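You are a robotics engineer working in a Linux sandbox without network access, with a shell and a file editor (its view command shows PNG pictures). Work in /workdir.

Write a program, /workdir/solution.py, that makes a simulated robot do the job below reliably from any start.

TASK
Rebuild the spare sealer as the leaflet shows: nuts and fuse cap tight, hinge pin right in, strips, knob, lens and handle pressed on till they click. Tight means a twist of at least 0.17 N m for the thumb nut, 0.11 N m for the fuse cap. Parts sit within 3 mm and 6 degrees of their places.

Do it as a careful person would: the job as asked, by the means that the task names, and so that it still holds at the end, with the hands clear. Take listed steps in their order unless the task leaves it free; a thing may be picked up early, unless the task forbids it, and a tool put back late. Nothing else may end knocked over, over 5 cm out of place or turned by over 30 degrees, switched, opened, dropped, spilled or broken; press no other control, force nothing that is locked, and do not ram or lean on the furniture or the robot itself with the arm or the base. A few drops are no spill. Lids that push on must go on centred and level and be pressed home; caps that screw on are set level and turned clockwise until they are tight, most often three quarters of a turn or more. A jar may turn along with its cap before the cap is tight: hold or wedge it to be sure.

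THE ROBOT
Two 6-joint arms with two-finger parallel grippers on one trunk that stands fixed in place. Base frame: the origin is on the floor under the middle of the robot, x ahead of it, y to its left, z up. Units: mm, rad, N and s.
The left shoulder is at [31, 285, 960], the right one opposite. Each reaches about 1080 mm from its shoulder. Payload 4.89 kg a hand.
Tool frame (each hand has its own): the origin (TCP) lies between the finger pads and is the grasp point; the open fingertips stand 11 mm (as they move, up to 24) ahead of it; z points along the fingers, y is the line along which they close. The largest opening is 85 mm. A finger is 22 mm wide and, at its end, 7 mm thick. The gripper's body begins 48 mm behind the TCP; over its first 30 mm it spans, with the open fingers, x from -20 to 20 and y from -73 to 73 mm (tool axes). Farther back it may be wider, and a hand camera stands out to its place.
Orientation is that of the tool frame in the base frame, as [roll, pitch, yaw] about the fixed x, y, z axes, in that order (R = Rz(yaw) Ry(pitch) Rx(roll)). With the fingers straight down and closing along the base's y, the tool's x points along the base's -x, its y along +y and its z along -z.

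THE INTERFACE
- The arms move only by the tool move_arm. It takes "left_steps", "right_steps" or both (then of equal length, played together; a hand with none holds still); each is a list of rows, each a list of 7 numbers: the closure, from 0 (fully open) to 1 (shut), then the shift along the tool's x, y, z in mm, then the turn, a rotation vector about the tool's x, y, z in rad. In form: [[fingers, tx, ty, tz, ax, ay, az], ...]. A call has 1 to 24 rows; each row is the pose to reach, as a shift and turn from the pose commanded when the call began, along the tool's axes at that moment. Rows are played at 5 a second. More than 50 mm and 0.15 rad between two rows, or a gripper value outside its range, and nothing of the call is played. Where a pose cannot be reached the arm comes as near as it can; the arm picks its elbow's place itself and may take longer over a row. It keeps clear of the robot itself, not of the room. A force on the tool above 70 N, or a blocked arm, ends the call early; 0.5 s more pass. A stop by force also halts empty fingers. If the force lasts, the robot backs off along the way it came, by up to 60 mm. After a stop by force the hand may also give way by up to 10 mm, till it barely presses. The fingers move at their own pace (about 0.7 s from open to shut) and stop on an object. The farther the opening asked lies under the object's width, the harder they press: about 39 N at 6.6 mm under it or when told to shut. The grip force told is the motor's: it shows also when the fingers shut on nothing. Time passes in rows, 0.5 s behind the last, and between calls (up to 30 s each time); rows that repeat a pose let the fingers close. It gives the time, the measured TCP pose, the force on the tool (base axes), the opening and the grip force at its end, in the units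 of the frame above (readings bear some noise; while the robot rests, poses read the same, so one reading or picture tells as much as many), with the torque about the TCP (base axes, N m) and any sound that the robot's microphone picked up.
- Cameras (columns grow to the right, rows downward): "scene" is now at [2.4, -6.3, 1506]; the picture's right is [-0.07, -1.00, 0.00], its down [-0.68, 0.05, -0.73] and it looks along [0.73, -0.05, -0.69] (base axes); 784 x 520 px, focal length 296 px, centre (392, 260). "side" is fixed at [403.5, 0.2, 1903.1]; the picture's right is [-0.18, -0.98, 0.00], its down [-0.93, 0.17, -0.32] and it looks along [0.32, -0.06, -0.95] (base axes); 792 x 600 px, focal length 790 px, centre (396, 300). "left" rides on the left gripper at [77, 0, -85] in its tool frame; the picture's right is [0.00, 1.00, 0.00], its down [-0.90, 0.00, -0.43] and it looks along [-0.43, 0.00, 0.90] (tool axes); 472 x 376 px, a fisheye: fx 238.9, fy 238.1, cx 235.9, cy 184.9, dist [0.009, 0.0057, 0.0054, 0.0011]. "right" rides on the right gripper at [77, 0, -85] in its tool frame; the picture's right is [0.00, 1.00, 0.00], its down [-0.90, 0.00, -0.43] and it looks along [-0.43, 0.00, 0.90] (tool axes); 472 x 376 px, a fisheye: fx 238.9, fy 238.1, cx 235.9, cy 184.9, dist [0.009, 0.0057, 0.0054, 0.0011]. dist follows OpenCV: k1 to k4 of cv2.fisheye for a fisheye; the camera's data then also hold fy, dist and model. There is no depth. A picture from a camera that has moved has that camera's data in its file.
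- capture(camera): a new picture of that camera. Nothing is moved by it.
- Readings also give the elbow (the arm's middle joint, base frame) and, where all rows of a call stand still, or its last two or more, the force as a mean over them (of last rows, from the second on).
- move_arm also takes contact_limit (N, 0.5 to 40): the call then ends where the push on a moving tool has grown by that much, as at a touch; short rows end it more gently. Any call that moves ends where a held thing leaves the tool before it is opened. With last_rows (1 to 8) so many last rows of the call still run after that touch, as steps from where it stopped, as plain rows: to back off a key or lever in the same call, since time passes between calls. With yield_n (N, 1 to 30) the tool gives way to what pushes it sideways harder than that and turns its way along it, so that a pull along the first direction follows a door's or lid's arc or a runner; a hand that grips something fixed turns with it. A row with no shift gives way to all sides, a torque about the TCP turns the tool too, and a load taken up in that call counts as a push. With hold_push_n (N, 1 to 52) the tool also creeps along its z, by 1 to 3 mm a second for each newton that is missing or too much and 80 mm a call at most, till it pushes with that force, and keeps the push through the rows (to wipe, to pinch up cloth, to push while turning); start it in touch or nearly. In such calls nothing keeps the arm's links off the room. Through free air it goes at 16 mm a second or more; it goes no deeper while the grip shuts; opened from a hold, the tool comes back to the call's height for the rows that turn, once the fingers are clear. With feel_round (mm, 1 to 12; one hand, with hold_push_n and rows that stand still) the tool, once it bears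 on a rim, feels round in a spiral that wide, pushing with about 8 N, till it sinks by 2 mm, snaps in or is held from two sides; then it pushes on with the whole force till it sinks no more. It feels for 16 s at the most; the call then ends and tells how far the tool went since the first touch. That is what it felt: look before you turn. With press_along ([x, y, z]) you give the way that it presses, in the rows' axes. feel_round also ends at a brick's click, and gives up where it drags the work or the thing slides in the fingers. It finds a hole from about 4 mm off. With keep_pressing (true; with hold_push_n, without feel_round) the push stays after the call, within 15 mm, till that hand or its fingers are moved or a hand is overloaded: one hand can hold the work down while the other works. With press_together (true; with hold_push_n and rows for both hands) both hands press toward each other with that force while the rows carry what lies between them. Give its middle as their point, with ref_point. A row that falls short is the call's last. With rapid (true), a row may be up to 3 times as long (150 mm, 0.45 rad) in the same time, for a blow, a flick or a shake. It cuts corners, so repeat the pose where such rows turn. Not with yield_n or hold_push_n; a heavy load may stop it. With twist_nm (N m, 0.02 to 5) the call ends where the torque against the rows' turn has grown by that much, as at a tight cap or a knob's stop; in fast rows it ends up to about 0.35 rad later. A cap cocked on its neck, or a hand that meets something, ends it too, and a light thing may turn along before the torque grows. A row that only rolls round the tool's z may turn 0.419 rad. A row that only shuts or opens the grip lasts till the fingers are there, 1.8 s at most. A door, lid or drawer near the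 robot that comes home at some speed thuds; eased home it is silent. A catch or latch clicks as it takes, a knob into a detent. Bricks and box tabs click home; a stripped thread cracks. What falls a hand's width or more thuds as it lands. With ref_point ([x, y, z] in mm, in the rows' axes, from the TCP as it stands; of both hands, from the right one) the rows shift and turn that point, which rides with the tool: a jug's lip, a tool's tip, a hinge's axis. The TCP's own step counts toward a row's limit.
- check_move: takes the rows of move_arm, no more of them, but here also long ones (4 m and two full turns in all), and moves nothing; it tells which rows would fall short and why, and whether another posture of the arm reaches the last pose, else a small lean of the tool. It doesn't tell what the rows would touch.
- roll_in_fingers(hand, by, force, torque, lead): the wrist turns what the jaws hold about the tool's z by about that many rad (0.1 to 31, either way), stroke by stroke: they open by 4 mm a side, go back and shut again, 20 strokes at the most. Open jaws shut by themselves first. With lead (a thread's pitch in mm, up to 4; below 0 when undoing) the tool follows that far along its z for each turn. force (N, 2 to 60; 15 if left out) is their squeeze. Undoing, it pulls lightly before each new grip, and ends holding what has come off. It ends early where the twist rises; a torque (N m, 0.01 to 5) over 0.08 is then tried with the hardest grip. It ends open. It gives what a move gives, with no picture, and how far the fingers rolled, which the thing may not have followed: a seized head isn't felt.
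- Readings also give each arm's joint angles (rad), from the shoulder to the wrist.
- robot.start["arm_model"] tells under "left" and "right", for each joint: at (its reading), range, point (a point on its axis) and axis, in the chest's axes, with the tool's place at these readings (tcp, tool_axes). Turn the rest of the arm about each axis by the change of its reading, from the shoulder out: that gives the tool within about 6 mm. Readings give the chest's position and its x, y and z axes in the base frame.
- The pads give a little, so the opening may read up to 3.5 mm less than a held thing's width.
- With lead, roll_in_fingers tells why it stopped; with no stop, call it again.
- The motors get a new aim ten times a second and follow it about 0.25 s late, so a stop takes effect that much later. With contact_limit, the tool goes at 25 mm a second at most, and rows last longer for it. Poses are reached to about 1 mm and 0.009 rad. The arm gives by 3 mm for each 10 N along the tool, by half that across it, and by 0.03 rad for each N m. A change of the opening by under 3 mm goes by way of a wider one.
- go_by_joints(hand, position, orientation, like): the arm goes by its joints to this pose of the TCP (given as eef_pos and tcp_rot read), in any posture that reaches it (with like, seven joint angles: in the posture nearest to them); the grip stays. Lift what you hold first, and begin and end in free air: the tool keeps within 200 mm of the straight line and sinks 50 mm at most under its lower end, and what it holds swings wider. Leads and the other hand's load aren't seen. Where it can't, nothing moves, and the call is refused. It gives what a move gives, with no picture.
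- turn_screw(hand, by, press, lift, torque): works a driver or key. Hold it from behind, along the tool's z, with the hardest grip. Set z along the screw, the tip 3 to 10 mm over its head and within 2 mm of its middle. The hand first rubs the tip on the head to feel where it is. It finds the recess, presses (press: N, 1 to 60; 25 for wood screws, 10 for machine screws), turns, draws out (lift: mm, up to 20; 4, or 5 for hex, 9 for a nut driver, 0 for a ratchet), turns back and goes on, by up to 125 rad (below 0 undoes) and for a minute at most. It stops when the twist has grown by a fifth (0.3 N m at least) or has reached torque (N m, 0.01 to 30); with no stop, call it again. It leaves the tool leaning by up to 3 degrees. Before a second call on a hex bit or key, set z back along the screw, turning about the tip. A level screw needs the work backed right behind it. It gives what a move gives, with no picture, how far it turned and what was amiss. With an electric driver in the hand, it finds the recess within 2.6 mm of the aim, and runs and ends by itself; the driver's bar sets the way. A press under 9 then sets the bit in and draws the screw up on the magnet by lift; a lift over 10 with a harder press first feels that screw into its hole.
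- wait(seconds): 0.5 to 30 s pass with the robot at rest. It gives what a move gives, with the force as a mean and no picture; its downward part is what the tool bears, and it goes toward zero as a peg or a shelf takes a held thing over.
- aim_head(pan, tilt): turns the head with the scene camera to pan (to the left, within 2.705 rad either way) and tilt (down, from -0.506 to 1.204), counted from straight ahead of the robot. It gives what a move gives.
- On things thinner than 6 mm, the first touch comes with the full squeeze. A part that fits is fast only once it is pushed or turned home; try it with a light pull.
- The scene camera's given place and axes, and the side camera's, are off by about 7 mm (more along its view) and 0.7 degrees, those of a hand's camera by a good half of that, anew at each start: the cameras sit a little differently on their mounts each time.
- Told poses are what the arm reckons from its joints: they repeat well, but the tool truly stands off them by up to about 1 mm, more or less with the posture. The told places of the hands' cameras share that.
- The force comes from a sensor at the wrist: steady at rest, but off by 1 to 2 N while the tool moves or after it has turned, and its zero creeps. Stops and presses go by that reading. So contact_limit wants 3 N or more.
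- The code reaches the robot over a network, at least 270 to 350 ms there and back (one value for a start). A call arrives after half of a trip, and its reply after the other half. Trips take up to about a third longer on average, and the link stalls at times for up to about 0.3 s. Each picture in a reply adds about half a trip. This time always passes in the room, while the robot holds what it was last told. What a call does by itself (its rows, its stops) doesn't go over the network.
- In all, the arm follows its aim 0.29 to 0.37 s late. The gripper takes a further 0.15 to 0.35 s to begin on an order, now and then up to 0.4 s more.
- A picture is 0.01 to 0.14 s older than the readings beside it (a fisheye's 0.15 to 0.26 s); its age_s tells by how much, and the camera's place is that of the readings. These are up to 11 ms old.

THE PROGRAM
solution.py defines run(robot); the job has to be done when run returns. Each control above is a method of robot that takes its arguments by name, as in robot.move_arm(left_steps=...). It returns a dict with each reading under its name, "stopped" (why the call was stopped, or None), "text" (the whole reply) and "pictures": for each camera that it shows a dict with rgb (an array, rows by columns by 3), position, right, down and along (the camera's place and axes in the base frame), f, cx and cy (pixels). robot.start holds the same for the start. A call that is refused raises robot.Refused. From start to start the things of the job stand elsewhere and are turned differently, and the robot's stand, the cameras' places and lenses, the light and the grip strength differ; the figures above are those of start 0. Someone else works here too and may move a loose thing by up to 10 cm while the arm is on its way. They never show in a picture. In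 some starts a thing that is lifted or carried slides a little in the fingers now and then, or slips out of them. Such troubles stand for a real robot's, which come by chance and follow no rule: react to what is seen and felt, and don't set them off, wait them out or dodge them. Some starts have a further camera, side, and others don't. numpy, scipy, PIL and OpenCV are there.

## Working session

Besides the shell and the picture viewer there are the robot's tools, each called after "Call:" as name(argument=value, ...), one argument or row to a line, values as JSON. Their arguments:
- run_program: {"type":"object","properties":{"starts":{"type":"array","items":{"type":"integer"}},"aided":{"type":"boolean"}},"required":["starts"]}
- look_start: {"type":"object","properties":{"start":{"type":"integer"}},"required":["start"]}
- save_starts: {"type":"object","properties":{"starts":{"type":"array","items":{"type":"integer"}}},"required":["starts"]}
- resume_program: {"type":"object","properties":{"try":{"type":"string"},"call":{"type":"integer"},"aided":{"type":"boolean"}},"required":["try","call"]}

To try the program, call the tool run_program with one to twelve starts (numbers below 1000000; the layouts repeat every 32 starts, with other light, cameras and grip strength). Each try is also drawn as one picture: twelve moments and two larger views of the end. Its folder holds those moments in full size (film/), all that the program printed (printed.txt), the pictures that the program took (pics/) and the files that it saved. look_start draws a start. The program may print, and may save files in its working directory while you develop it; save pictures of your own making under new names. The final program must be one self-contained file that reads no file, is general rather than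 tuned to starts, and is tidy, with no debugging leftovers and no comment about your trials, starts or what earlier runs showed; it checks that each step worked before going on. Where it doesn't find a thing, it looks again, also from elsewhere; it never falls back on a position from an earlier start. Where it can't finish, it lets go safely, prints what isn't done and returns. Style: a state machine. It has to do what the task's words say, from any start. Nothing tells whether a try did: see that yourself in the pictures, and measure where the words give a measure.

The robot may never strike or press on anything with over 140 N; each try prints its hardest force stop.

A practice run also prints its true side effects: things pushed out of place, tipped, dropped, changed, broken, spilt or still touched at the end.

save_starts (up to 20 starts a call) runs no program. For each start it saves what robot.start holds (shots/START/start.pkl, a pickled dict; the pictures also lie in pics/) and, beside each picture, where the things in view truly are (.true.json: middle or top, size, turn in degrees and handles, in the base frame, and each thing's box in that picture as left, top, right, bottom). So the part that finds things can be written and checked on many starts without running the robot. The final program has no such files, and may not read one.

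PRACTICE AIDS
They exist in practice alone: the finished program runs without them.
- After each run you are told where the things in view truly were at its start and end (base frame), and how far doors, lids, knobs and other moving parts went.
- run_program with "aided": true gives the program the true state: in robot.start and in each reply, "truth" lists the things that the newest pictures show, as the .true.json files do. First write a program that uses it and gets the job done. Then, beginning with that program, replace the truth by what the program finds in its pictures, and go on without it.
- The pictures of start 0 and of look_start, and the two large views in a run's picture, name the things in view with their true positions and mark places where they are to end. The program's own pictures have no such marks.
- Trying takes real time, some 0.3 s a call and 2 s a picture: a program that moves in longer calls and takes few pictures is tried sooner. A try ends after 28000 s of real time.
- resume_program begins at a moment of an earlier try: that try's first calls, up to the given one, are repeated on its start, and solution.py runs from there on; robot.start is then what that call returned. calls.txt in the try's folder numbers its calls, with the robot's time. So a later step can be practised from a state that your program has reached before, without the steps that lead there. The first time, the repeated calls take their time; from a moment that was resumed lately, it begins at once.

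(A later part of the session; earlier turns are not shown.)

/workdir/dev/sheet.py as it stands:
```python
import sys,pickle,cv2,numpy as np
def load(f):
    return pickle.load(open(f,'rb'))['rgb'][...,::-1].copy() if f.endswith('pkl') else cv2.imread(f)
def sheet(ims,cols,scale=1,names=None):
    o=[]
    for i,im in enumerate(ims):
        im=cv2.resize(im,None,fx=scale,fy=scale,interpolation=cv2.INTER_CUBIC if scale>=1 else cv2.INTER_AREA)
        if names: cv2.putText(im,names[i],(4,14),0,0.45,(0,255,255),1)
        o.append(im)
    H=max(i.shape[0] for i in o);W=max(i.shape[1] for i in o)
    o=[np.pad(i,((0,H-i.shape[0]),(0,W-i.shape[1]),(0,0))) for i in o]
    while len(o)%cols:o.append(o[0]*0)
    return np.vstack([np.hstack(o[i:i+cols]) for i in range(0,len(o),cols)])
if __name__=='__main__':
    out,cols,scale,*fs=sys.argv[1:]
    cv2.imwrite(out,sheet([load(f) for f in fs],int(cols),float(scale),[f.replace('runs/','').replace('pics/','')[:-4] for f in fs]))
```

```bash
cd /workdir; sed -n 1,300p dev/p7_job.py
```

```text
# --------------------------------------------------------------------------
# The job
# --------------------------------------------------------------------------
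# Camera places and the points looked at, for the left hand; the right one mirrors them.
NEAR_VIEWS = (((-90, 110, 300), (-50, 60, 50)), ((-95, 130, 175), (0, 110, 50)), ((-5, 205, 190), (0, 115, 50)),
              ((100, 130, 220), (55, 110, 30)), ((-10, 25, 185), (0, 120, 50)))
WIDE_VIEWS = (((110, 30, 230), (100, 30, 0)), ((-130, 70, 260), (-130, 70, 0)), ((-320, 100, 240), (-220, 100, 0)),
              ((-270, 290, 240), (-190, 290, 0)), ((-180, 480, 270), (-140, 470, 0)), ((40, 470, 270), (40, 470, 0)),
              ((110, 290, 250), (90, 290, 0)))
PATIENCE = 14                              # a step is planned this many times at most
TOLERANCE = 2.6                            # mm by which a part may be seen off its place


class State(Enum):
    FIND_SEALER = auto()
    CALIBRATE = auto()
    PLAN = auto()
    SEARCH = auto()
    DRAG = auto()
    PICK = auto()
    HAND_OVER = auto()
    SET_DOWN = auto()
    INSERT = auto()
    PRESS = auto()
    SCREW = auto()
    CHECK = auto()
    RECOVER = auto()
    FINISH = auto()
    DONE = auto()


def sights_round(target, spread, height, bearings):
    """Pairs of a camera place and the point looked at."""
    return [(target + turn(Z * a) @ X * spread + Z * height, target) for a in bearings]


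def close_sights(kind, T):
    if kind.shape.radius < 60:
        return sights_round(apply(T, kind.shape.middle), 70, 130 + kind.shape.radius, np.array([180, 60, -60]) * DEG)
    sides = yaw_of(T) + np.array([90, -90]) * DEG
    ends = apply(T, 0.6 * kind.ends + 0.4 * kind.shape.middle)
    return sights_round(ends[0], 70, 160, sides) + sights_round(ends[1], 70, 160, sides[::-1])


class Job:
    """Each state is a method that does its work and names the next state."""

    def __init__(self, robot):
        self.robot = robot
        self.hands, self.bench = [], None
        self.hand = None                   # the one that is over the bench
        self.index = 0
        self.legs = []                     # what is left of the plan for the present step
        self.held = None                   # the carried part's pose in the tool frame
        self.trail = []                    # the places where the part last was
        self.history = []                  # the states that the present step has been through

    @property
    def step(self):
        return STEPS[self.index]

    @property
    def part(self):
        return self.bench.parts[self.index]

    @property
    def leg(self):
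        return self.legs[0]

    def run(self):
        state = State.FIND_SEALER
        while state is not State.DONE:
            self.history.append(state)
            try:
                state = getattr(self, state.name.lower())()
            except (Mishap, self.robot.Refused) as trouble:
                print(f'{self.step.kind.name}: {trouble}')
                if state is State.FINISH:
                    break
                state = State.RECOVER if self.history.count(State.RECOVER) < 2 * PATIENCE else State.FINISH

    # ----- Looking -----
    def park(self, hand):
        if not hand.parked:
            hand.travel(hand.resting(), self.bench.airspace())
            hand.parked = True

    def engage(self, hand):
        """Only one hand is over the bench at a time."""
        for other in self.hands:
            if other is not hand:
                self.park(other)
        self.hand = hand
        return hand

    def views(self, sights, hands):
        airspace, views = self.bench.airspace(), []
        for eye, target in sights:
            options = [(hand, *hand.viewpoint(target, eye, airspace)) for hand in hands]
            hand, tool, cost = min(options, key=lambda option: option[2] + 2 * option[0].parked)
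            if np.isfinite(cost):
                self.engage(hand).travel(tool, airspace, OPENING)
                views.append(hand.look())
        return views

    def find_sealer(self):
        start = self.robot.start
        ahead, tilt = start['head pan, tilt']
        fingers = Shape(*gripper(OPENING).moved(inverse(CAMERA))[:14])
        pictures = {name: picture for name, picture in start['pictures'].items() if name != 'side'}
        for pan in ahead + np.array([0, 0.35, -0.35, 0.7, -0.7]):
            if pan != ahead:
                self.robot.aim_head(pan=float(pan), tilt=float(tilt))
                pictures.update(self.robot.capture(camera='scene')['pictures'])
            guess = flat(0, 0, BENCH_HEIGHT, pan) @ flat(860, 0, 0)
            views = [View(p, inverse(guess) @ camera_pose(p), None if name == 'scene' else fingers)
                     for name, p in pictures.items()]
            atlas = Atlas(views, (-600, 400), (-700, 700), 10, farthest=2000)
            trials = atlas.propose(LANDMARKS, [flat(0, 0, 0, a * DEG) for a in range(-90, 90, 6)], 2)
            fits = [match(LANDMARKS, T, views, (20, 20, 0, 0, 0, 0.1), COARSE, farthest=2000) for T in trials]
            sealer = max(fits, key=lambda m: m.support, default=None)
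            if sealer and sealer.support > 0.12:
                break
        else:
            print('The sealer was not found.')
            return State.FINISH
        for view in views:
            view.C = inverse(sealer.T) @ view.C
            error = match(LANDMARKS, np.eye(4), [view], (5, 5, 5, 0.012, 0.012, 0.012), COARSE,
                          centre=view.C[:3, 3], farthest=2000)
            view.C = inverse(error.T) @ view.C
        fits = [match(LEAFLET, flat(140, y, 0), views, (80, 80, 0, 0, 0, 0.3), (25, 18, 12, *COARSE), TALL,
                      farthest=2000) for y in (-60, 60)]
        self.bench = Bench(max(fits, key=lambda m: m.support).T)
        self.hands = [Hand(self.robot, name, guess @ sealer.T) for name in ('left', 'right')]
        return State.CALIBRATE

    def calibrate(self):
        overview = []
        for hand in self.hands:
            near = self.views(np.multiply(NEAR_VIEWS, (1, hand.side, 1)), [hand])
            hand.bench = hand.bench @ match(LANDMARKS, np.eye(4), near[:1], (12, 12, 0, 0, 0, 0.04), (12, *COARSE)).T
            if hand.calibrate(near, (8, 8, 3, 0.02), COARSE) < 0.35:
                raise Mishap(f'the {hand.name} camera does not show the sealer')
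            overview += near[::3] + self.views(np.multiply(WIDE_VIEWS, (1, hand.side, 1)), [hand])
            self.bench.fit_leaflet(overview)
        self.bench.survey(overview)
        return State.PLAN

    def search(self):
        """Look for the part round where it last was, then all over the bench."""
        near = [(eye, (eye + target) * (0.5, 0.5, 0)) for place in self.trail
                for eye, target in sights_round(place * (1, 1, 0), 100, 275, np.array([180, 60, -60]) * DEG)]
        everywhere = [np.multiply(sight, (1, side, 1)) + [Z * 30, Z * 0]
                      for side in (1, -1) for sight in NEAR_VIEWS[::3] + WIDE_VIEWS]
        for sights in (near, everywhere):
            views = self.views(sights, self.hands)
            if views and self.identify(self.bench.atlas(views)):
                return State.PLAN
        raise Mishap('it is not to be seen')

    def identify(self, atlas):
        """Take a close look at whatever may be the part. Tells whether it was found."""
        bench, part, kind = self.bench, self.part, self.part.kind
        bench.review(atlas)
        suspects = [m.T for m in bench.hunt(part, atlas) if m.support > 0.2]
        if State.INSERT in self.history:
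            at_seat = self.fit_at_seat(atlas.views)
            suspects.insert(0 if at_seat.support > 0.45 else 2, at_seat.T)
        places, best = [], Match(None, 0, 0)
        for T in suspects:
            place = apply(T, kind.shape.middle)
            if len(places) > 3 or best.support > LEAST_SUPPORT[kind] + 0.12 or any(norm(place - p) < 15 for p in places):
                continue
            places.append(place)
            part.T = T
            views = self.views(close_sights(kind, T), self.hands)
            part.T = None
            if views:
                reach = kind.shape.radius + 40
                closer = bench.atlas(views, *(place[:2, None] + (-reach, reach)))
                within = norm(lattice(closer.xs, closer.ys, place[2]) - place) < 12 + kind.shape.radius / 3
                fits = bench.hunt(part, closer, within) + bench.ranked(part, [(T, False)], views)
                fits += [self.fit_at_seat(views)] if norm(place - self.step.seat[:3, 3]) < 50 else []
                best = max([best, *fits], key=lambda m: m.support)
        part.T = best.T if best.support > 0.85 * LEAST_SUPPORT[kind] else None
        return part.T is not None

    # ----- Fetching -----
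    def plan(self):
        step, part = self.step, self.part
        if self.history.count(State.PLAN) > PATIENCE:
            return State.FINISH
        if part.T is None:
            return State.SEARCH
        self.trail = [part.centre]
        remedy = State.SCREW if step.fix is Fix.SCREW else State.PRESS
        if step.started(part.T) and [s for s in self.history if s in (remedy, State.INSERT)][-2:] != [remedy] * 2:
            return remedy
        self.legs = plan(step, part.T, self.hands, self.bench.terrain(part))
        if np.isinf(total(self.legs)):
            return State.DRAG
        cramped = self.leg.source.least > 5.5 or self.leg.source.play < 7
        return State.DRAG if cramped and State.DRAG not in self.history[-4:] else State.PICK

    def drag(self):
        """Slide a part that the fingers cannot get round, with the fingertips on its top."""
        part = self.part
        way = dragging(self.step, part.T, self.hands, self.bench.terrain(part))
        if way is None:
            raise Mishap('it is hard to get at')
        hand, tool, shift = way
        above = self.approach(hand, tool)
        if not self.still_there():
            return State.PLAN
        hand.move(above, opening=0)
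        hand.move(shifted(tool, Z * 8), 5, contact_limit=5)
        if not hand.push(-Z * 16, 3) or apart(hand.actual, tool)[0] > 6:
            self.bench.shunned.append(tool)
            raise Mishap('the fingertips did not come down on it')
        hand.shift(-Z * 5 * GIVE)
        hand.shift(shift, 4, contact_limit=8)
        part.T = shifted(part.T, (hand.actual - tool)[:3, 3] * (1, 1, 0))
        self.lift()
        self.trail, part.T = [part.centre], None
        return State.SEARCH

    def approach(self, hand, tool):
        """Go to above a tool pose, with the fingers wide enough to see between them."""
        airspace = self.bench.airspace()
        above = shifted(tool, Z * max(airspace.rise(tool[None], hull(60, 0))[0], 30))
        self.engage(hand).travel(above, airspace, 60)
        return above

    def still_there(self):
        """Correct the part's pose from a new picture. Tells whether the plan still holds."""
        part = self.part
        found = self.bench.confirm(part, [self.hand.look()])
        if found is None and State.SEARCH not in self.history[-3:]:
            raise Mishap('it is no longer where it was')
        if found is None:
            return True
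        moved = norm(apply(found - part.T, part.kind.ends)).max()
        if moved > 4 and State.SEARCH in self.history[-3:]:
            return True
        part.T = found
        return moved < 4

    def pick(self):
        part, leg, hand = self.part, self.leg, self.leg.hand
        above = self.approach(hand, part.T @ leg.turn_at_source @ leg.hold)
        if not self.still_there():
            return State.PLAN
        tool = part.T @ leg.turn_at_source @ leg.hold
        near = shifted(tool, 22 * unit(Z - tool[2, 1] * tool[:3, 1]))
        hand.move(shifted(near, Z * (above[2, 3] - near[2, 3])), opening=leg.width + leg.source.play)
        if hand.follow(between(hand.T, near, 5) + between(near, tool, 4), contact_limit=5):
            if hand.actual[2, 3] - tool[2, 3] > 3.5:
                self.bench.shunned.append(tool)
                raise Mishap('the fingers met something on the way down')
            hand.shift(Z * 0.3)
        if not hand.grasp(leg.width):
            self.bench.shunned.append(tool)
            raise Mishap('the fingers did not get it')
        self.held = leg.gripped(inverse(hand.actual) @ part.T @ leg.turn_at_source)
        self.withdraw()
        return self.errand()

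    def errand(self):
        """The state that ends the present leg."""
        if self.leg.goal.aloft:
            return State.HAND_OVER
        return State.SET_DOWN if self.legs[1:] else State.INSERT

    def check_grip(self):
        if self.hand.gap < EMPTY:
            raise Mishap('it slipped out of the fingers')

    def carry(self, T):
        """Bring the held part to a pose."""
        load = apply(self.held, skin(self.part.kind.shape, 12))
        self.hand.travel(T @ inverse(self.held), self.bench.airspace(self.part), load=load)
        self.check_grip()

    def see_held(self, view):
        """Measure how the part lies in the fingers; it may have slid down or swung between the pads."""
        shape = self.part.kind.shape
        T, across = view.tool @ self.held, view.tool[:3, 1]
        pads = apply(view.tool, Z * (tip_ahead(self.hand.gap) - 5))
        sight, down = unit(pads - view.C[:3, 3]), unit(across[2] * across - Z)
        firm = match(shape, T, [view], (0.7, 0.4, 0.2, 0.004, 0.01, 0.004), FINE, None, pads,
                     np.c_[np.cross(across, sight), across, sight])
        trials = [match(shape, shifted(about(pads, swing * DEG * across) @ T, drop * down), [view],
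                        (1.2, 0.4, 4, 0.004, 0.05, 0.004), COARSE, None, pads, np.c_[np.cross(across, down), across, down])
                  for drop, swing in ((0, 0), (5, 0), (-5, 0), (10, 0), (5, 9), (5, -9))]
        slid = max(trials, key=lambda m: m.support)
        corners = shape.edges[0]
        moved = norm(view.project(apply(slid.T, corners)) - view.project(apply(T, corners))).mean()
        found = slid if moved > 2.5 and slid.support > 1.2 * firm.support + 0.05 else firm
        self.held = inverse(view.tool) @ found.T
```

```bash
cd /workdir; sed -n 301,560p dev/p7_job.py
```

```text
    def let_go(self, T):
        """Open the fingers, leaving the part at T, and lift them clear."""
        self.hand.jaws(self.leg.width + self.leg.goal.play)
        self.part.T, self.held = T, None
        self.trail = [self.part.centre]
        self.lift()

    def lift(self):
        hand = self.hand
        hand.shift(Z * max(self.bench.terrain().rise(hand.T[None], hull(60, 0))[0], 0))

    def hand_over(self):
        giver, leg, shape = self.hand, self.legs[1], self.part.kind.shape
        taker, T = leg.hand, leg.source.T
        self.carry(T @ self.leg.turn_at_goal)
        self.see_held(giver.look())
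        giver.move(T @ self.leg.turn_at_goal @ inverse(self.held))
        self.check_grip()
        hold = leg.turn_at_source @ leg.hold
        taker.travel(T @ hold @ pose(-Z * 100), self.bench.airspace(self.part), leg.width + leg.source.play)
        taker.move(T @ hold @ pose(-Z * 40))
        screens = Shape(*gripper(giver.gap).moved(giver.T))
        T = match(shape, T, [taker.look()], (1.5, 1.5, 1.5, 0.01, 0.01, 0.01), COARSE, screens).T
        taken = not taker.move(T @ hold, 4, contact_limit=5) and taker.grasp(leg.width)
        if taken:
            self.hand, self.legs = taker, self.legs[1:]
            self.held = leg.gripped(inverse(taker.actual) @ T @ leg.turn_at_source)
        free = giver if taken else taker
        free.jaws(free.gap + 20)
        free.move(free.T @ pose(-Z * 100))
        self.park(free)
        if not taken:
            raise Mishap('the other hand did not get it')
        return self.errand()

    def set_down(self):
        hand, T = self.hand, self.leg.goal.T @ self.leg.turn_at_goal
        self.carry(shifted(T, Z * 40))
        self.see_held(hand.look())
        tool = T @ inverse(self.held)
        hand.move(shifted(tool, Z * 35))
        if not hand.shift(-Z * 27, 5, contact_limit=4):
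            hand.push(-Z * 20, 3)
        self.check_grip()
        if apart(hand.actual, tool)[0] > 8:
            self.bench.shunned.append(tool)
            raise Mishap('it did not come down on the table')
        self.let_go(self.leg.goal.T)
        return State.PLAN

    # ----- Fitting -----
    def sealer_in(self, view, in_front):
        """Where a view shows the sealer, judged by its edges near the step's seat; and what may hide things there."""
        place = self.step.seat[:3, 3]
        screens = Shape(*self.bench.screens(place, 150, self.part).solids, *in_front)
        return match(SEALER, np.eye(4), [view], (1, 1, 0.4, 0, 0, 0.003), FINE, screens, place, farthest=260).T, screens

    def seat_in(self, view, in_front):
        """Where a view shows the step's seat."""
        shift, screens = self.sealer_in(view, in_front)
        for base in (step for step in STEPS if step.kind is self.step.base):
            found = match(base.kind.shape, shift @ base.seat, [view], (1, 0, 0, 0, 0, 0.01), COARSE[1:], screens)
            shift = found.T @ inverse(base.seat)
        return shift @ self.step.seat

    def line_up(self, heights):
        """Bring the held part in line with its seat, by sight. Gives the seat as seen."""
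        hand, step = self.hand, self.step
        for height in heights:
            view = hand.look()
            self.see_held(view)
            seat = self.seat_in(view, step.kind.shape.moved(hand.T @ self.held))
            tool = seat @ flat(0, 0, step.entry + height) @ self.leg.turn_at_goal @ inverse(self.held)
            hand.move(tool, 4, contact_limit=8)
            self.check_grip()
        return seat

    def height_over(self, seat):
        return (inverse(seat) @ self.hand.actual @ self.held)[2, 3]

    def withdraw(self):
        """Draw the held part back out of its place, if it is in there."""
        step = self.step
        across, along = step.offset(self.hand.T @ self.held)
        if across < 12 and along < step.entry + 8:
            self.hand.shift(step.seat[:3, 2] * (step.entry + 10 - self.height_over(step.seat)), 4, contact_limit=30)

    def click(self):
        """Push on until the part clicks. Tells whether it did."""
        for force in (10, 30):
            self.hand.push(-self.step.seat[:3, 2] * (3 + GIVE * force), force)
            if 'snap' in self.hand.heard:
                return True
        return False

    def insert(self):
        hand, step = self.hand, self.step
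        way = -step.seat[:3, 2]
        self.carry(step.seat @ flat(0, 0, step.entry + 10) @ self.leg.turn_at_goal)
        seat = self.line_up((6, 4))
        hand.heard = ''
        rest = step.short + step.thread
        end = step.short if step.fix is Fix.PUSH else -5
        for radius in (3, 3, 4, 0):
            hand.push(way * (self.height_over(seat) - end), 4)
            self.check_grip()
            before = self.height_over(seat)
            if before < rest + 1.5 or 'snap' in hand.heard or not radius:
                break
            hand.feel(way, radius)
            if not rest + 1.5 < self.height_over(seat) < before - 1:
                break
        self.check_grip()
        if self.height_over(seat) > rest + 7.5 or (step.fix is Fix.CLICK and not self.click()):
            self.bench.shunned.append(step.seat @ self.leg.turn_at_goal @ self.leg.hold)
            raise Mishap('it did not go in')
        self.let_go(step.seat)
        return {Fix.SCREW: State.SCREW, Fix.PUSH: State.PRESS}.get(step.fix, State.CHECK)

    def press(self):
        """Ease a part the rest of the way in with the shut fingertips."""
        step = self.step
        way = -step.seat[:3, 2]
        hand, tool = pressing_pose(step, self.hand, self.hands, self.bench.terrain(self.part))
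        back = max(step.offset(self.part.T)[1], step.short) + 12
        self.engage(hand).travel(shifted(tool, -way * back), self.bench.airspace(), 0)
        hand.heard = ''
        met = hand.push(way * (back + 7), 12 if step.fix is Fix.PUSH else 4)
        if met and (step.fix is not Fix.PUSH or (tool - hand.actual)[:3, 3] @ way > 2):
            hand.feel(way, 2)
        if met and step.fix is Fix.CLICK:
            self.click()
        left = (tool - hand.actual)[:3, 3] @ way
        hand.shift(-way * 8)
        self.part.T = shifted(step.seat, -way * max(left, 0))
        self.lift()
        if not met or left > TOLERANCE:
            raise Mishap('it could not be pressed home')
        return State.CHECK

    def screw(self):
        """Turn in strokes with a light grip until the twist rises, then tighten."""
        step, part = self.step, self.part
        hand, arc = screwing_arc(step, self.hand, self.hands, self.bench.terrain(part))
        width = step.kind.grips[0].width
        self.engage(hand).travel(shifted(arc[0], Z * 35), self.bench.airspace(), 50)
        seat = self.seat_in(hand.look(), part.solids)
        arc = seat @ inverse(step.seat) @ arc
        sweep = (len(arc) - 1) * ARC_STEP
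        stroke = [shifted(T, Z * step.pitch * (sweep - k * ARC_STEP) / (2 * np.pi)) for k, T in enumerate(arc)]
        hand.jaws(width + 7)
        hand.move(stroke[0], 5, contact_limit=6)
        for _ in range(int(1.3 * 2 * np.pi * step.thread / step.pitch / sweep) + 5):
            hand.jaws(width - 4.5)
            if hand.reading('grasp_force') < 3 or hand.gap > width + 3:
                raise Mishap('it is not on its thread')
            twists = []
            for rows in (stroke[-5::-2][::-1], stroke[-3:-2], stroke[-1:]):    # a knurled rim bears unevenly
                hand.follow(rows, rapid=True)
                twists.append(hand.twist)
            hand.jaws(width + 7)
            stiff = max(twists) - hand.twist > 0.07
            hand.follow(stroke[-4::-3] + stroke[:1], rapid=True)
            if stiff and self.tighten(seat[:3, 3], width):
                part.T = step.seat
                self.lift()
                return State.CHECK
        raise Mishap('it does not get tight')

    def tighten(self, centre, width):
        """Turn on by small steps with the hardest grip. Tells whether the twist rose well over what is asked."""
        hand, start, slack = self.hand, self.hand.T, self.hand.twist
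        hand.jaws(0)
        for angle in np.arange(2, 50, 2) * DEG:
            hand.follow([about(centre, -Z * angle) @ start])
            twist = hand.twist
            if twist - slack > self.step.torque + 0.08 or (angle > 12 * DEG and twist - slack < 0.04):
                break
        hand.jaws(width + 7)
        twist -= hand.twist
        hand.move(start)
        return twist > self.step.torque + 0.05

    def fit_at_seat(self, views):
        """Fit the part to views of its seat, on which it may stand higher or askew."""
        step, shape = self.step, self.step.kind.shape
        screens = self.bench.screens(step.seat[:3, 3], shape.radius, self.part)
        sigma = (1.5, 1.5, 2, 0.01, 0.03, 0.02)
        fits = [match(shape, step.seat @ flat(0, 0, height), views, sigma, COARSE, screens, axes=step.seat[:3, :3])
                for height in np.arange(0, min(step.entry + 3, 25), 7)]
        best = max(fits, key=lambda m: m.support)
        return best if best.support > 1.15 * fits[0].support else fits[0]

    def check(self):
        """See that the part is in its place, in doubt from more sides. The pin's place has been felt."""
        step, part = self.step, self.part
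        if step.fix is not Fix.PUSH:
            self.hand.jaws(70)
            views = [] if part.kind.is_long else [self.hand.look()]
            if not (views and self.seems_seated(views)):
                if not self.seems_seated(self.views(close_sights(part.kind, step.seat), self.hands)):
                    print(f'{part.kind.name}: it is not in its place')
                    return State.PLAN
        part.T, part.fitted = step.seat, True
        self.history, self.trail, self.bench.shunned = [], [], []
        if self.index == len(STEPS) - 1:
            return State.FINISH
        self.index += 1
        return State.PLAN

    def seems_seated(self, views):
        part = self.part
        for view in views:
            view.C = inverse(self.sealer_in(view, part.kind.shape.moved(self.step.seat))[0]) @ view.C
        found = self.fit_at_seat(views)
        part.T = found.T if found.support > 0.75 * LEAST_SUPPORT[part.kind] else None
        return part.T is not None and max(self.step.offset(part.T)) < TOLERANCE

    # ----- Trouble, and the end -----
    def recover(self):
        """Try once more with a part that is still held, or set it down; look for one that is not."""
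        if self.history[-2] in (State.FIND_SEALER, State.CALIBRATE):
            return self.history[-2] if len(self.history) < 8 else State.FINISH
        hand, part = self.hand, self.part
        if self.held is not None:
            hand.jaws(0)
            place = apply(hand.T @ self.held, part.kind.shape.middle)
            if hand.gap > EMPTY:
                self.withdraw()
                if self.history[-2] is State.INSERT and self.history[-3] is not State.RECOVER:
                    return State.INSERT
                self.legs = [way_down(self.leg, self.hands, self.bench.terrain(part), place)]
                return State.SET_DOWN if np.isfinite(self.leg.cost) else State.FINISH
            back = self.trail[-1] - place
            self.held, self.trail = None, [place] + [place + unit(back) * min(norm(back), 160)] * bool(norm(back[:2]) > 70)
        hand.jaws(hand.gap + 6)
        self.lift()
        part.T = None
        return State.PLAN

    def finish(self):
        missing = [step.kind.name for k, step in enumerate(STEPS) if not (self.bench and self.bench.parts[k].fitted)]
        print('Not fitted: ' + ', '.join(missing) if missing else 'The sealer is rebuilt.')
        if self.held is not None:
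            self.hand.shift(-Z * self.hand.T[2, 3], 4, contact_limit=4)
            self.let_go(self.hand.T @ self.held)
        for hand in self.hands:
            self.park(hand)
        return State.DONE


def run(robot):
    Job(robot).run()
```

```bash
cd /workdir; grep -h "^STOP" runs/014*/log.txt | sed 's/[0-9]\+/N/g' | sort | uniq -c | cut -c1-420; grep -h "left the tool" runs/01[0-4]*/log.txt | grep -v STOP | sed 's/  */ /g' | cut -c1-200 | head -30; ls runs | tail -12; du -sh runs; df -h /workdir | tail -1
```

```text
      2 STOP stopped in row N (left hand): the force on the tool changed by as much as was asked; the commanded pose now lies on the row's line, as far along as the tool got
      6 STOP stopped in row N (right hand): it sank and bears again, or is held from two sides; the commanded pose is now the measured one
      4 STOP stopped in row N (right hand): the force on the tool changed by as much as was asked; the commanded pose now lies on the row's line, as far along as the tool got
      1 STOP stopped in row N (right hand): the force on the tool passed its limit at N N (the readings are from after the stop); the commanded pose is now the measured one
      4 STOP stopped in row N (right hand): the held thing left the tool; the commanded pose is now the measured one
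 #112 t238.9 l rows9 {'contact_limit': 4} -> [ 31.18 15.69 107.39] F [-0.2, 0.3, 0.2] M [-0.03, -0.01, -0.02] gap 0.0 26.1 stopped in row 4 (left hand): the held thing left the tool; the comman {"left
 #319 t749 l12 > [ 51.8 34. 116.5] F -0.2 1.1 0.2 M -0.12 -0.02 -0.01 g 0.0 29.0 row 6: the held thing left the tool; the command {'heard': 'pop', ' (left hand)': 'the held thing left the tool; the co
clamp strip: the left hand was held up: stopped in row 6 (left hand): the held thing left the tool; the commanded pose is now the measured one
 #326 t767 r17 > [-34.2 138.6 126.2] F 0.0 -1.6 -0.1 M 0.22 0.0 0.01 g 0.0 32.2 row 11: the held thing left the tool; the comman {'(right hand)': 'the held thing left the tool; the commanded pose is n
clamp strip: the right hand was held up: stopped in row 11 (right hand): the held thing left the tool; the commanded pose is now the measured one
 #348 t822 r11 > [ 6. 21.4 132.7] F -0.6 -0.7 -0.2 M 0.13 -0.05 -0.01 g 0.0 36.0 row 11: the held thing left the tool; the comman {'(right hand)': 'the held thing left the tool; the commanded pose is 
clamp strip: the right hand was held up: stopped in row 11 (right hand): the held thing left the tool; the commanded pose is now the measured one
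 #563 t1245 r13 > [-77.5 292.5 86.1] F 1.1 -0.8 0.7 M 0.04 0.1 0.03 g 0.0 35.9 row 8: the held thing left the tool; the command {'(right hand)': 'the held thing left the tool; the commanded pose is no
handle: the right hand was held up: stopped in row 8 (right hand): the held thing left the tool; the commanded pose is now the measured one
 #122 t246 l9 > [ 26.9 13.9 121.9] F 0.2 -0.1 0.2 M 0.02 0.04 0.01 g 0.0 25.6 row 9: the held thing left the tool; the command {' (left hand)': 'the held thing left the tool; the commanded pose is now
heating element: the left hand was held up: stopped in row 9 (left hand): the held thing left the tool; the commanded pose is now the measured one
 #499 t1127 r14 > [-118.7 -231.6 89.4] F -0.7 0.0 1.1 M 0.02 -0.05 0.01 g 0.0 25.5 row 9: the held thing left the tool; the command {'(right hand)': 'the held thing left the tool; the commanded pose i
hinge pin: the right hand was held up: stopped in row 9 (right hand): the held thing left the tool; the commanded pose is now the measured one
 #200 t520 l18 > [ 27.6 23.8 122.9] F -0.4 4.0 2.4 M -0.47 -0.05 0.08 g 0.0 26.8 row 17: the held thing left the tool; the comman 
glass cloth cover: the left hand was held up: stopped in row 17 (left hand): the held thing left the tool; the commanded pose is now the measured one
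 #223 t485 r24 > [-71.1 237.1 74.9] F 0.4 -0.4 0.3 M 0.01 0.01 0.03 g 0.0 26.8 row 5: the held thing left the tool; the command 
glass cloth cover: the right hand was held up: stopped in row 5 (right hand): the held thing left the tool; the commanded pose is now the measured one
 #233 t510 l21 > [-17.5 292.9 101.8] F -1.3 0.2 -1.9 M -0.05 -0.28 0.0 g 0.0 30.1 row 9: the held thing left the tool; the command 
clamp strip: the left hand was held up: stopped in row 9 (left hand): the held thing left the tool; the commanded pose is now the measured one
 #394 t872 r16 > [-108.5 4.3 127.3] F 0.6 0.7 -0.3 M -0.08 0.04 0.03 g 0.0 29.4 row 10: the held thing left the tool; the comman 
spare sealer arm: the right hand was held up: stopped in row 10 (right hand): the held thing left the tool; the commanded pose is now the measured one
 #297 t706 r19 > [ 29.1 -104.5 95.7] F 2.4 4.9 2.8 M -0.13 0.11 0.01 g 23.1 5.1 row 10: the held thing left the tool; the comman 
 #407 t919 r19 > [ 30.6 -104. 96.2] F 0.4 0.7 -0.2 M 0.09 -0.05 0.02 g 23.1 5.9 row 1: the held thing left the tool; the command 
 #428 t965 r7 conta30 > [ 30.6 -104.3 119.5] F -0.2 -0.3 0.3 M 0.02 -0.03 0.0 g 0.0 17.3 row 7: the held thing left the tool; the command 
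 #293 t629 r24 > [-72. 235.1 79.4] F -0.4 0.7 -0.1 M -0.08 -0.07 -0.04 g 0.0 27.8 row 6: the held thing left the tool; the command 
glass cloth cover: the right hand was held up: stopped in row 6 (right hand): the held thing left the tool; the commanded pose is now the measured one
 #320 t696 r23 > [-85.9 228.7 81.1] F 0.4 0.0 -0.2 M 0.01 0.05 0.0 g 0.0 27.1 row 6: the held thing left the tool; the command 
glass cloth cover: the right hand was held up: stopped in row 6 (right hand): the held thing left the tool; the commanded pose is now the measured one
 #347 t764 r23 > [-88.1 222. 84.1] F 0.6 0.3 -0.2 M -0.03 0.06 0.01 g 0.0 26.8 row 6: the held thing left the tool; the command 
glass cloth cover: the right hand was held up: stopped in row 6 (right hand): the held thing left the tool; the commanded pose is now the measured one
012_start3
012_start4
012_start9
013_start0
013_start1
013_start8
014_start21
014_start26
014_start3
014_start31
014_start5
014_start8
2.0G	runs
/dev/vda        252G  3.7G   78G   5% /
```

```bash
cd /workdir; python3 dev/sm.py '014*' '' 170 | head -120; cat dev/lib.py
```

```text
-- 014_start21 finish 17 t1656.5 call718 cpu77
0 bar #50 NONE drag F(z7 t0/0 e2) r8 o8 o4 feel o1 C4(0.8,0.5)70
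1 bush #97 l1 o40 o19 feel o0 C1(0.3,0.1)81
2 bush #117 r1 o39 o37 feel o0 C1(0.8,0.0)93
3 element #135 l1 o26 o5 C4(0.3,0.2)84
4 nut #159 l1 o19 o6 TF TT C1(0.1,0.7)70
5 nut #247 r0 !left hand was held up: arm fell short F(z6 t0/0 e2) r0 o20 o16 feel o4 SLIP !row 1 steps farther than a row can; noth F(z80 t4/0 e1) TF TF TF SLIP !row 1 s
6 cover #432 l3 o19 o9 feel o0 C4(1.1,0.0)85
7 strip #456 l4 H(-1,-5,3d) o11 o10 feel snap o7 C4(0.5,0.6)81
8 strip #481 l2 H(-0,-7,5d) o12 snap o8 C4(0.4,0.8)80
9 buffer #505 r2 o15 o6 feel o-1 C1(0.5,1.2)85
10 fuse #524 r0 o27 o2 feel o-1 C1(0.5,0.3)66
11 module #540 r1 o12 o7 feel o1 C1(0.8,0.8)95
12 lens #557 r2 o12 snap o0 C1(0.1,0.3)89
13 cap #573 r0 o28 o10 feel o4 TT C1(0.2,0.3)72
14 knob #632 r0 o13 o9 feel snap o0 C1(0.8,0.7)87
15 arm #650 r1 o38 o15 feel o-1 C4(2.4,1.5)50
16 pin #677 r2 o52 o16 feel o-1 press
17 handle #696 l0 o14 snap o0 C3(2.2,1.2)73 !UNFINISHED
-- 014_start26 finish 17 t2561.9 call973 cpu540
0 bar #50 r14p7>r2 drag F(z7 t0/0 e1) l8 o9 o0 C4(1.0,0.4)74
1 bush #97 r4 o39 o19 feel o0 C1(0.4,0.4)91
2 bush #116 r1 o40 o0 C1(0.1,0.7)73
3 element #131 l2w18>l1 set_d l1 l1 o26 o4 C4(0.6,0.2)84
4 nut #170 r1 o19 o17 feel o6 TT C1(0.3,0.9)70
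5 nut #250 r0 o19 o6 TT C1(0.5,1.1)61
6 cover #317 l3 !right hand was held up: arm fell short F(z8 t0/0 e1) l3 o19 o0 C4(0.6,0.2)86
7 strip #359 l4 o11 snap o1 C4(0.3,0.7)80
8 strip #382 l2 o11 snap o1 C4(0.2,0.9)84
9 buffer #406 r2 H(-5,3,-9d) o19 o11 feel o-1 C1(0.3,1.8)87
10 fuse #425 l0 o28 o0 C1(1.3,0.8)72
11 module #443 l0 o12 o1 C1(0.5,0.6)96
12 lens #458 r1 o13 snap o0 C1(0.2,0.2)100
13 cap #475 r0 o28 o6 TT C1(0.2,0.2)71
14 knob #524 r0 !right hand was held up: arm fell short F(z9 t0/0 e1) r0 o13 snap o0 C1(0.6,0.9)88
15 arm #556 NONE drag F(z26 t1/0 e1) NONE drag F(z26 t1/0 e1) NONE drag F(z26 t1/0 e1) NONE drag F(z26 t1/0 e1) NONE drag F(z26 t0/0 e0) NONE drag F(z26 t0/0 e1) NONE dra
16 pin #729 r2w8>r1 set_d r1 H(3,9,10d) o52 o47 feel o1 press
17 handle #762 l0 o14 o-5 !did not go in o13 o-4 !did not go in set_d l0 o14 o-5 !did not go in o13 o-5 !did not go in set_d l1 o14 o-5 !did not go in o14 o-5 !did not go
-- 014_start3 finish 17 t1594.9 call716 cpu87
0 bar #50 r4 o9 o7 feel o1 C4(0.6,0.2)72
1 bush #74 r3 o40 o37 feel o1 C1(0.7,0.1)93
2 bush #91 r3 o40 o19 feel o1 C1(0.7,0.8)80
3 element #107 r1 o25 o13 feel o5 C4(0.6,0.6)78
4 nut #130 r1 o19 o6 TT C1(0.2,1.0)66
5 nut #199 r0 !left hand was held up: arm fell short F(z6 t0/0 e1) r0 o19 o6 TT C1(0.3,0.6)67
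6 cover #287 r4 SLIP !right hand was held up: stopped in row 6 F(z8 t0/0 e1) r3 SLIP !right hand was held up: stopped in row 6 F(z8 t1/0 e1) r3 SLIP !right hand was held 
7 strip #377 l4 o12 snap o6 C4(0.6,0.4)80
8 strip #402 l2 o11 snap o1 C4(1.4,3.6)61 !is not in its place press feel C4(0.1,0.6)64
9 buffer #441 r1 H(-5,2,-9d) o18 o12 feel o12 !did not go in o12 !right hand was held up: arm fell short set_d r2 o16 o7 feel o0 C1(1.5,0.4)88
10 fuse #487 r0 o27 o1 C1(0.7,0.7)60
11 module #502 l1 o11 o1 C1(0.2,1.2)96
12 lens #520 r3 o11 o6 feel o1 !did not go in o1 o12 o1 !did not go in o0 set_d r1 o12 snap o1 C1(0.2,0.2)99
13 cap #572 r0 o28 o6 feel o6 TT C1(0.2,0.7)65
14 knob #621 r0 !right hand was held up: arm fell short F(z9 t0/0 e2) r0 o13 snap o1 C1(0.3,0.6)87
15 arm #653 r1 o38 o15 feel o-3 C4(1.0,1.2)46
16 pin #676 r1 o52 o47 feel o-2 press
17 handle #694 l1 o13 snap o0 C3(1.4,1.0)74 !UNFINISHED
-- 014_start31 finish 17 t1403.6 call620 cpu78
0 bar #50 l1 o9 o-1 C4(0.8,0.6)65
1 bush #74 r3 o39 o19 feel o0 C1(0.4,0.1)91
2 bush #93 NONE drag F(z7 t0/0 e1) NONE drag F(z7 t0/0 e1) r6 H(-4,-0,-12d) o40 o36 feel o-2 C1(0.8,0.4)98
3 element #160 l1 o25 o4 C4(0.8,0.5)77
4 nut #183 r1 o20 o6 TT C1(0.2,1.2)71
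5 nut #255 r0 o20 o5 TT C1(0.5,0.9)72
6 cover #324 l3 o20 o1 C4(0.5,0.4)84
7 strip #347 l4 o12 snap o1 C4(0.5,0.2)82
8 strip #370 l2 o11 snap o1 C4(0.3,0.7)82
9 buffer #393 r2 o16 o-1 C1(0.4,2.0)75
10 fuse #411 r0 o27 o-1 C1(0.8,0.5)75
11 module #426 l0>l0 set_d l0 o12 o0 C1(1.3,1.6)91
12 lens #455 r1 o13 snap o0 C1(0.2,0.2)99
13 cap #473 r0 o27 o4 TT C1(0.3,0.4)62
14 knob #521 r0 !right hand was held up: arm fell short F(z9 t0/0 e1) r0 o13 snap o1 C1(0.4,0.9)86
15 arm #553 r1 o37 o9 feel o-1 C4(2.2,1.2)51
16 pin #580 r1 o52 o8 press
17 handle #597 l0 o14 snap o0 C3(1.5,0.6)68
-- 014_start5 finish 17 t1578.1 call729 cpu114
0 bar #50 r1 o9 o6 feel o2 feel o1 C4(0.9,0.3)73
1 bush #75 r1 o40 o18 feel o-1 C1(0.8,0.2)86
2 bush #91 r1 o39 o36 feel o19 feel o0 C1(0.5,0.5)73
3 element #110 r1 o25 o10 feel o5 C4(1.1,5.0)79 !is not in its place press !there is no room to press it F(z70 t1/1 e1) press !there is no room to press it F(z70 t1/1 e1)
4 nut #186 r0 o20 o6 TF TF TT C1(0.2,0.6)72
5 nut #285 r0 !right hand was held up: arm fell short F(z6 t0/0 e2) r0 o20 o16 feel o6 TT C1(0.4,0.1)66
6 cover #374 l1>r3 set_d r3 SLIP !right hand was held up: stopped in row 9 F(z8 t0/0 e1) r3 H(1,3,1d) o20 o0 C4(1.3,0.1)82
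7 strip #435 r1 o12 o7 feel snap o1 C4(0.5,0.7)87
8 strip #459 l0>r1 set_d SLIP !left hand was held up: stopped in row 8  F(z14 t0/0 e1) l0>r1 set_d r1 o12 snap o0 C4(0.1,1.0)81
9 buffer #520 r1 H(-2,2,-4d) o16 o9 feel o-2 C1(1.3,1.2)93
10 fuse #537 r0 o27 o3 feel o0 C1(0.6,0.7)63
11 module #553 r0 o12 o1 C1(0.9,0.5)91
12 lens #568 r1 o12 o8 feel snap o0 C1(0.4,0.1)98
13 cap #586 r0 o28 o10 feel o5 TT C1(0.5,0.3)68
14 knob #635 r0 !right hand was held up: arm fell short F(z9 t0/0 e2) r0 o13 snap o0 C1(1.0,0.6)80
15 arm #667 r0 o38 o19 feel o-1 C4(1.1,1.2)52
16 pin #690 r2 o52 o37 feel o-1 press
17 handle #708 r1 o14 snap o0 C3(1.5,1.0)71 !UNFINISHED
-- 014_start8 finish 17 t2055.9 call977 cpu117
0 bar #50 r4 o9 o3 feel o0 C4(1.2,0.3)76
1 bush #73 r4 o39 o0 C1(0.3,0.2)87
2 bush #88 r1 o39 o0 C1(0.5,0.6)81
3 element #103 r3w18>r1 set_d r1 !fingers did not get it F(z21 t0/0 e2) r1 o26 o1 C4(0.8,0.1)85
4 nut #159 r0 o19 o6 TF TF TF TF TF TF TT C1(0.4,0.1)71
5 nut #403 r0 o19 o6 TF SLIP !row 1 steps farther than a row can; noth F(z76 t2/0 e2) TT C1(0.3,0.6)66
6 cover #511 r3 !right hand was held up: arm fell short F(z8 t0/0 e1) r3 !fingers met something on way down F(z8 t0/0 e1) r6 o19 o1 C4(1.2,0.1)85
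7 strip #579 l0>r1 set_d r1 o11 snap o1 C4(0.8,0.5)86
8 strip #617 l0>r1 set_d r1 o12 snap o1 C4(0.5,0.7)83
9 buffer #655 r1 H(-3,0,-6d) o15 o1 C1(1.1,1.8)91
10 fuse #671 r0 o28 o0 C1(0.5,0.5)55
11 module #686 r0 o12 o1 C1(0.9,1.1)95
12 lens #701 r1 o12 snap o0 C1(0.2,0.2)100
13 cap #717 r0 o28 o5 TT C1(0.6,0.3)73
14 knob #766 r0 o13 snap o1 C1(0.7,0.7)90
15 arm #783 r0 H(1,0,3d) o38 o18 feel o0 C4(0.7,1.0)52
16 pin #806 r1 H(3,14,14d) H(-3,-10,-12d) o52 o45 feel o41 o40 feel o3 press !right hand was held up: stopped in row 5 F(z31 t175/126 e112) r5w8>r8w8>r1 !fingers did not 
17 handle #955 r1 o14 snap o0 C3(1.2,1.1)73 !UNFINISHED
import os
os.environ['OPENBLAS_NUM_THREADS']='1'
import glob,pickle,json,time,sys
for _f in sorted(glob.glob('/workdir/dev/p[0-9]_*.py')): exec(compile(open(_f).read(),_f,'exec'))
from sheet import sheet
np.set_printoptions(precision=2,suppress=True,linewidth=170)
def draw(v,items,centre=None,r=None,size=400,text=''):
    """items: list of (shape,T)"""
    uv=np.vstack([v.project(apply(T,sh.outline(apply(inverse(T),v.C[:3,3]))[0])) for sh,T in items])
    if centre is None: c=(uv.max(0)+uv.min(0))/2; r=r or np.ptp(uv,axis=0).max()/2+10
    elif len(centre)==2: c=np.array(centre,float)
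    else: c=v.project(np.array(centre,float))
    k=size/2/r; A=np.array([[k,0,size/2-k*c[0]],[0,k,size/2-k*c[1]]])
    im=cv2.warpAffine(v.rgb[...,::-1].copy(),A,(size,size),flags=cv2.INTER_CUBIC)
    for q in (uv-c)*k+size/2:
        if np.abs(q).max()<3000: cv2.circle(im,tuple(np.round(q*16).astype(int)),10,(255,0,255),-1,cv2.LINE_AA,4)
    cv2.putText(im,text,(3,12),0,0.42,(0,255,255),1)
    return im
def xyzr(T): return np.r_[T[:3,3],turn_vector(T[:3,:3])/DEG]
def true_things(s):
    return list({(t['name'],tuple(t['centre'])):t for f in glob.glob(f'/workdir/shots/{s%32}/pics/*.true.json') for t in json.load(open(f))['things']}.values())
def survey(s):
    run,cal=pickle.load(open('/workdir/dev/cal.pkl','rb'))[s]
    d=pickle.load(open(run+'/survey.pkl','rb')); vs=[]; ti={}
    for p in d['data']:
        if p['rep']==0:
            B,M=cal[p['hand']]
            v=View(p,inverse(B)@camera_pose(p)@M,Shape(*gripper(85).moved(inverse(CAMERA@M))[:14]),ti.get(p['hand'])); ti.setdefault(p['hand'],v.tint); v.i=p['i']; v.hand=p['hand']; vs.append(v)
    B=cal['right'][0]
    return vs,B,inverse(B)@d['S']@d['L']
def vw(run,n):
    d=pickle.load(open(glob.glob(f'/workdir/runs/{run}/vw/{n}.pkl')[0],'rb')); d['p']['rgb']=cv2.imdecode(d['p']['png'],1)
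    return mkview(d['p'],d['B'],d['M'],d['gap'],d['tint']),d
def load_pic(run,n):
    f=glob.glob(f'{run}/pics/{n:03d}_[lr]*.png')[0]; p=json.load(open(f[:-4]+'.json')); p['rgb']=cv2.imread(f)[...,::-1].copy(); return p,('left' if 'left' in f.split('/')[-1] else 'right')
def mkview(p,B,M,gap,tint): return View(p,inverse(B)@camera_pose(p)@M,Shape(*gripper(min(gap,85)).moved(inverse(CAMERA@M))[:14]),tint)
def run_views(run,lo=0,hi=10**6,state=None):
    out=[]
    for n in sorted(int(f.split('/')[-1][:-4]) for f in glob.glob(f'/workdir/runs/{run}/vw/*.pkl')):
        if lo<=n<=hi and (state is None or pickle.load(open(glob.glob(f'/workdir/runs/{run}/vw/{n}.pkl')[0],'rb'))['state']==state):
            v,d=vw(run,n); v.n=n; v.d=d; out.append(v)
    return out
def run_bench(run,n=None):
    ns=sorted(int(f.split('/')[-1][:-4]) for f in glob.glob(f'/workdir/runs/{run}/st/*.pkl')); n=ns[0] if n is None else max(k for k in ns if k<=n)
    d=pickle.load(open(glob.glob(f'/workdir/runs/{run}/st/{n}.pkl')[0],'rb')); b=Bench(d['L']); b.clutter=cv2.imdecode(d['clutter'],-1).astype(np.int16)
    for p,(T,f) in zip(b.parts,d['parts']): p.T,p.fitted=T,f
    return b,d
def run_survey(run):
    b,d=run_bench(run); H={h[0]:h for h in d['hands']}; vs=run_views(run,0,60,'calibrate')
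    for v in vs: h=H[v.d['hand']]; v.C=inverse(h[1])@v.told@h[2]
    return b,vs
```

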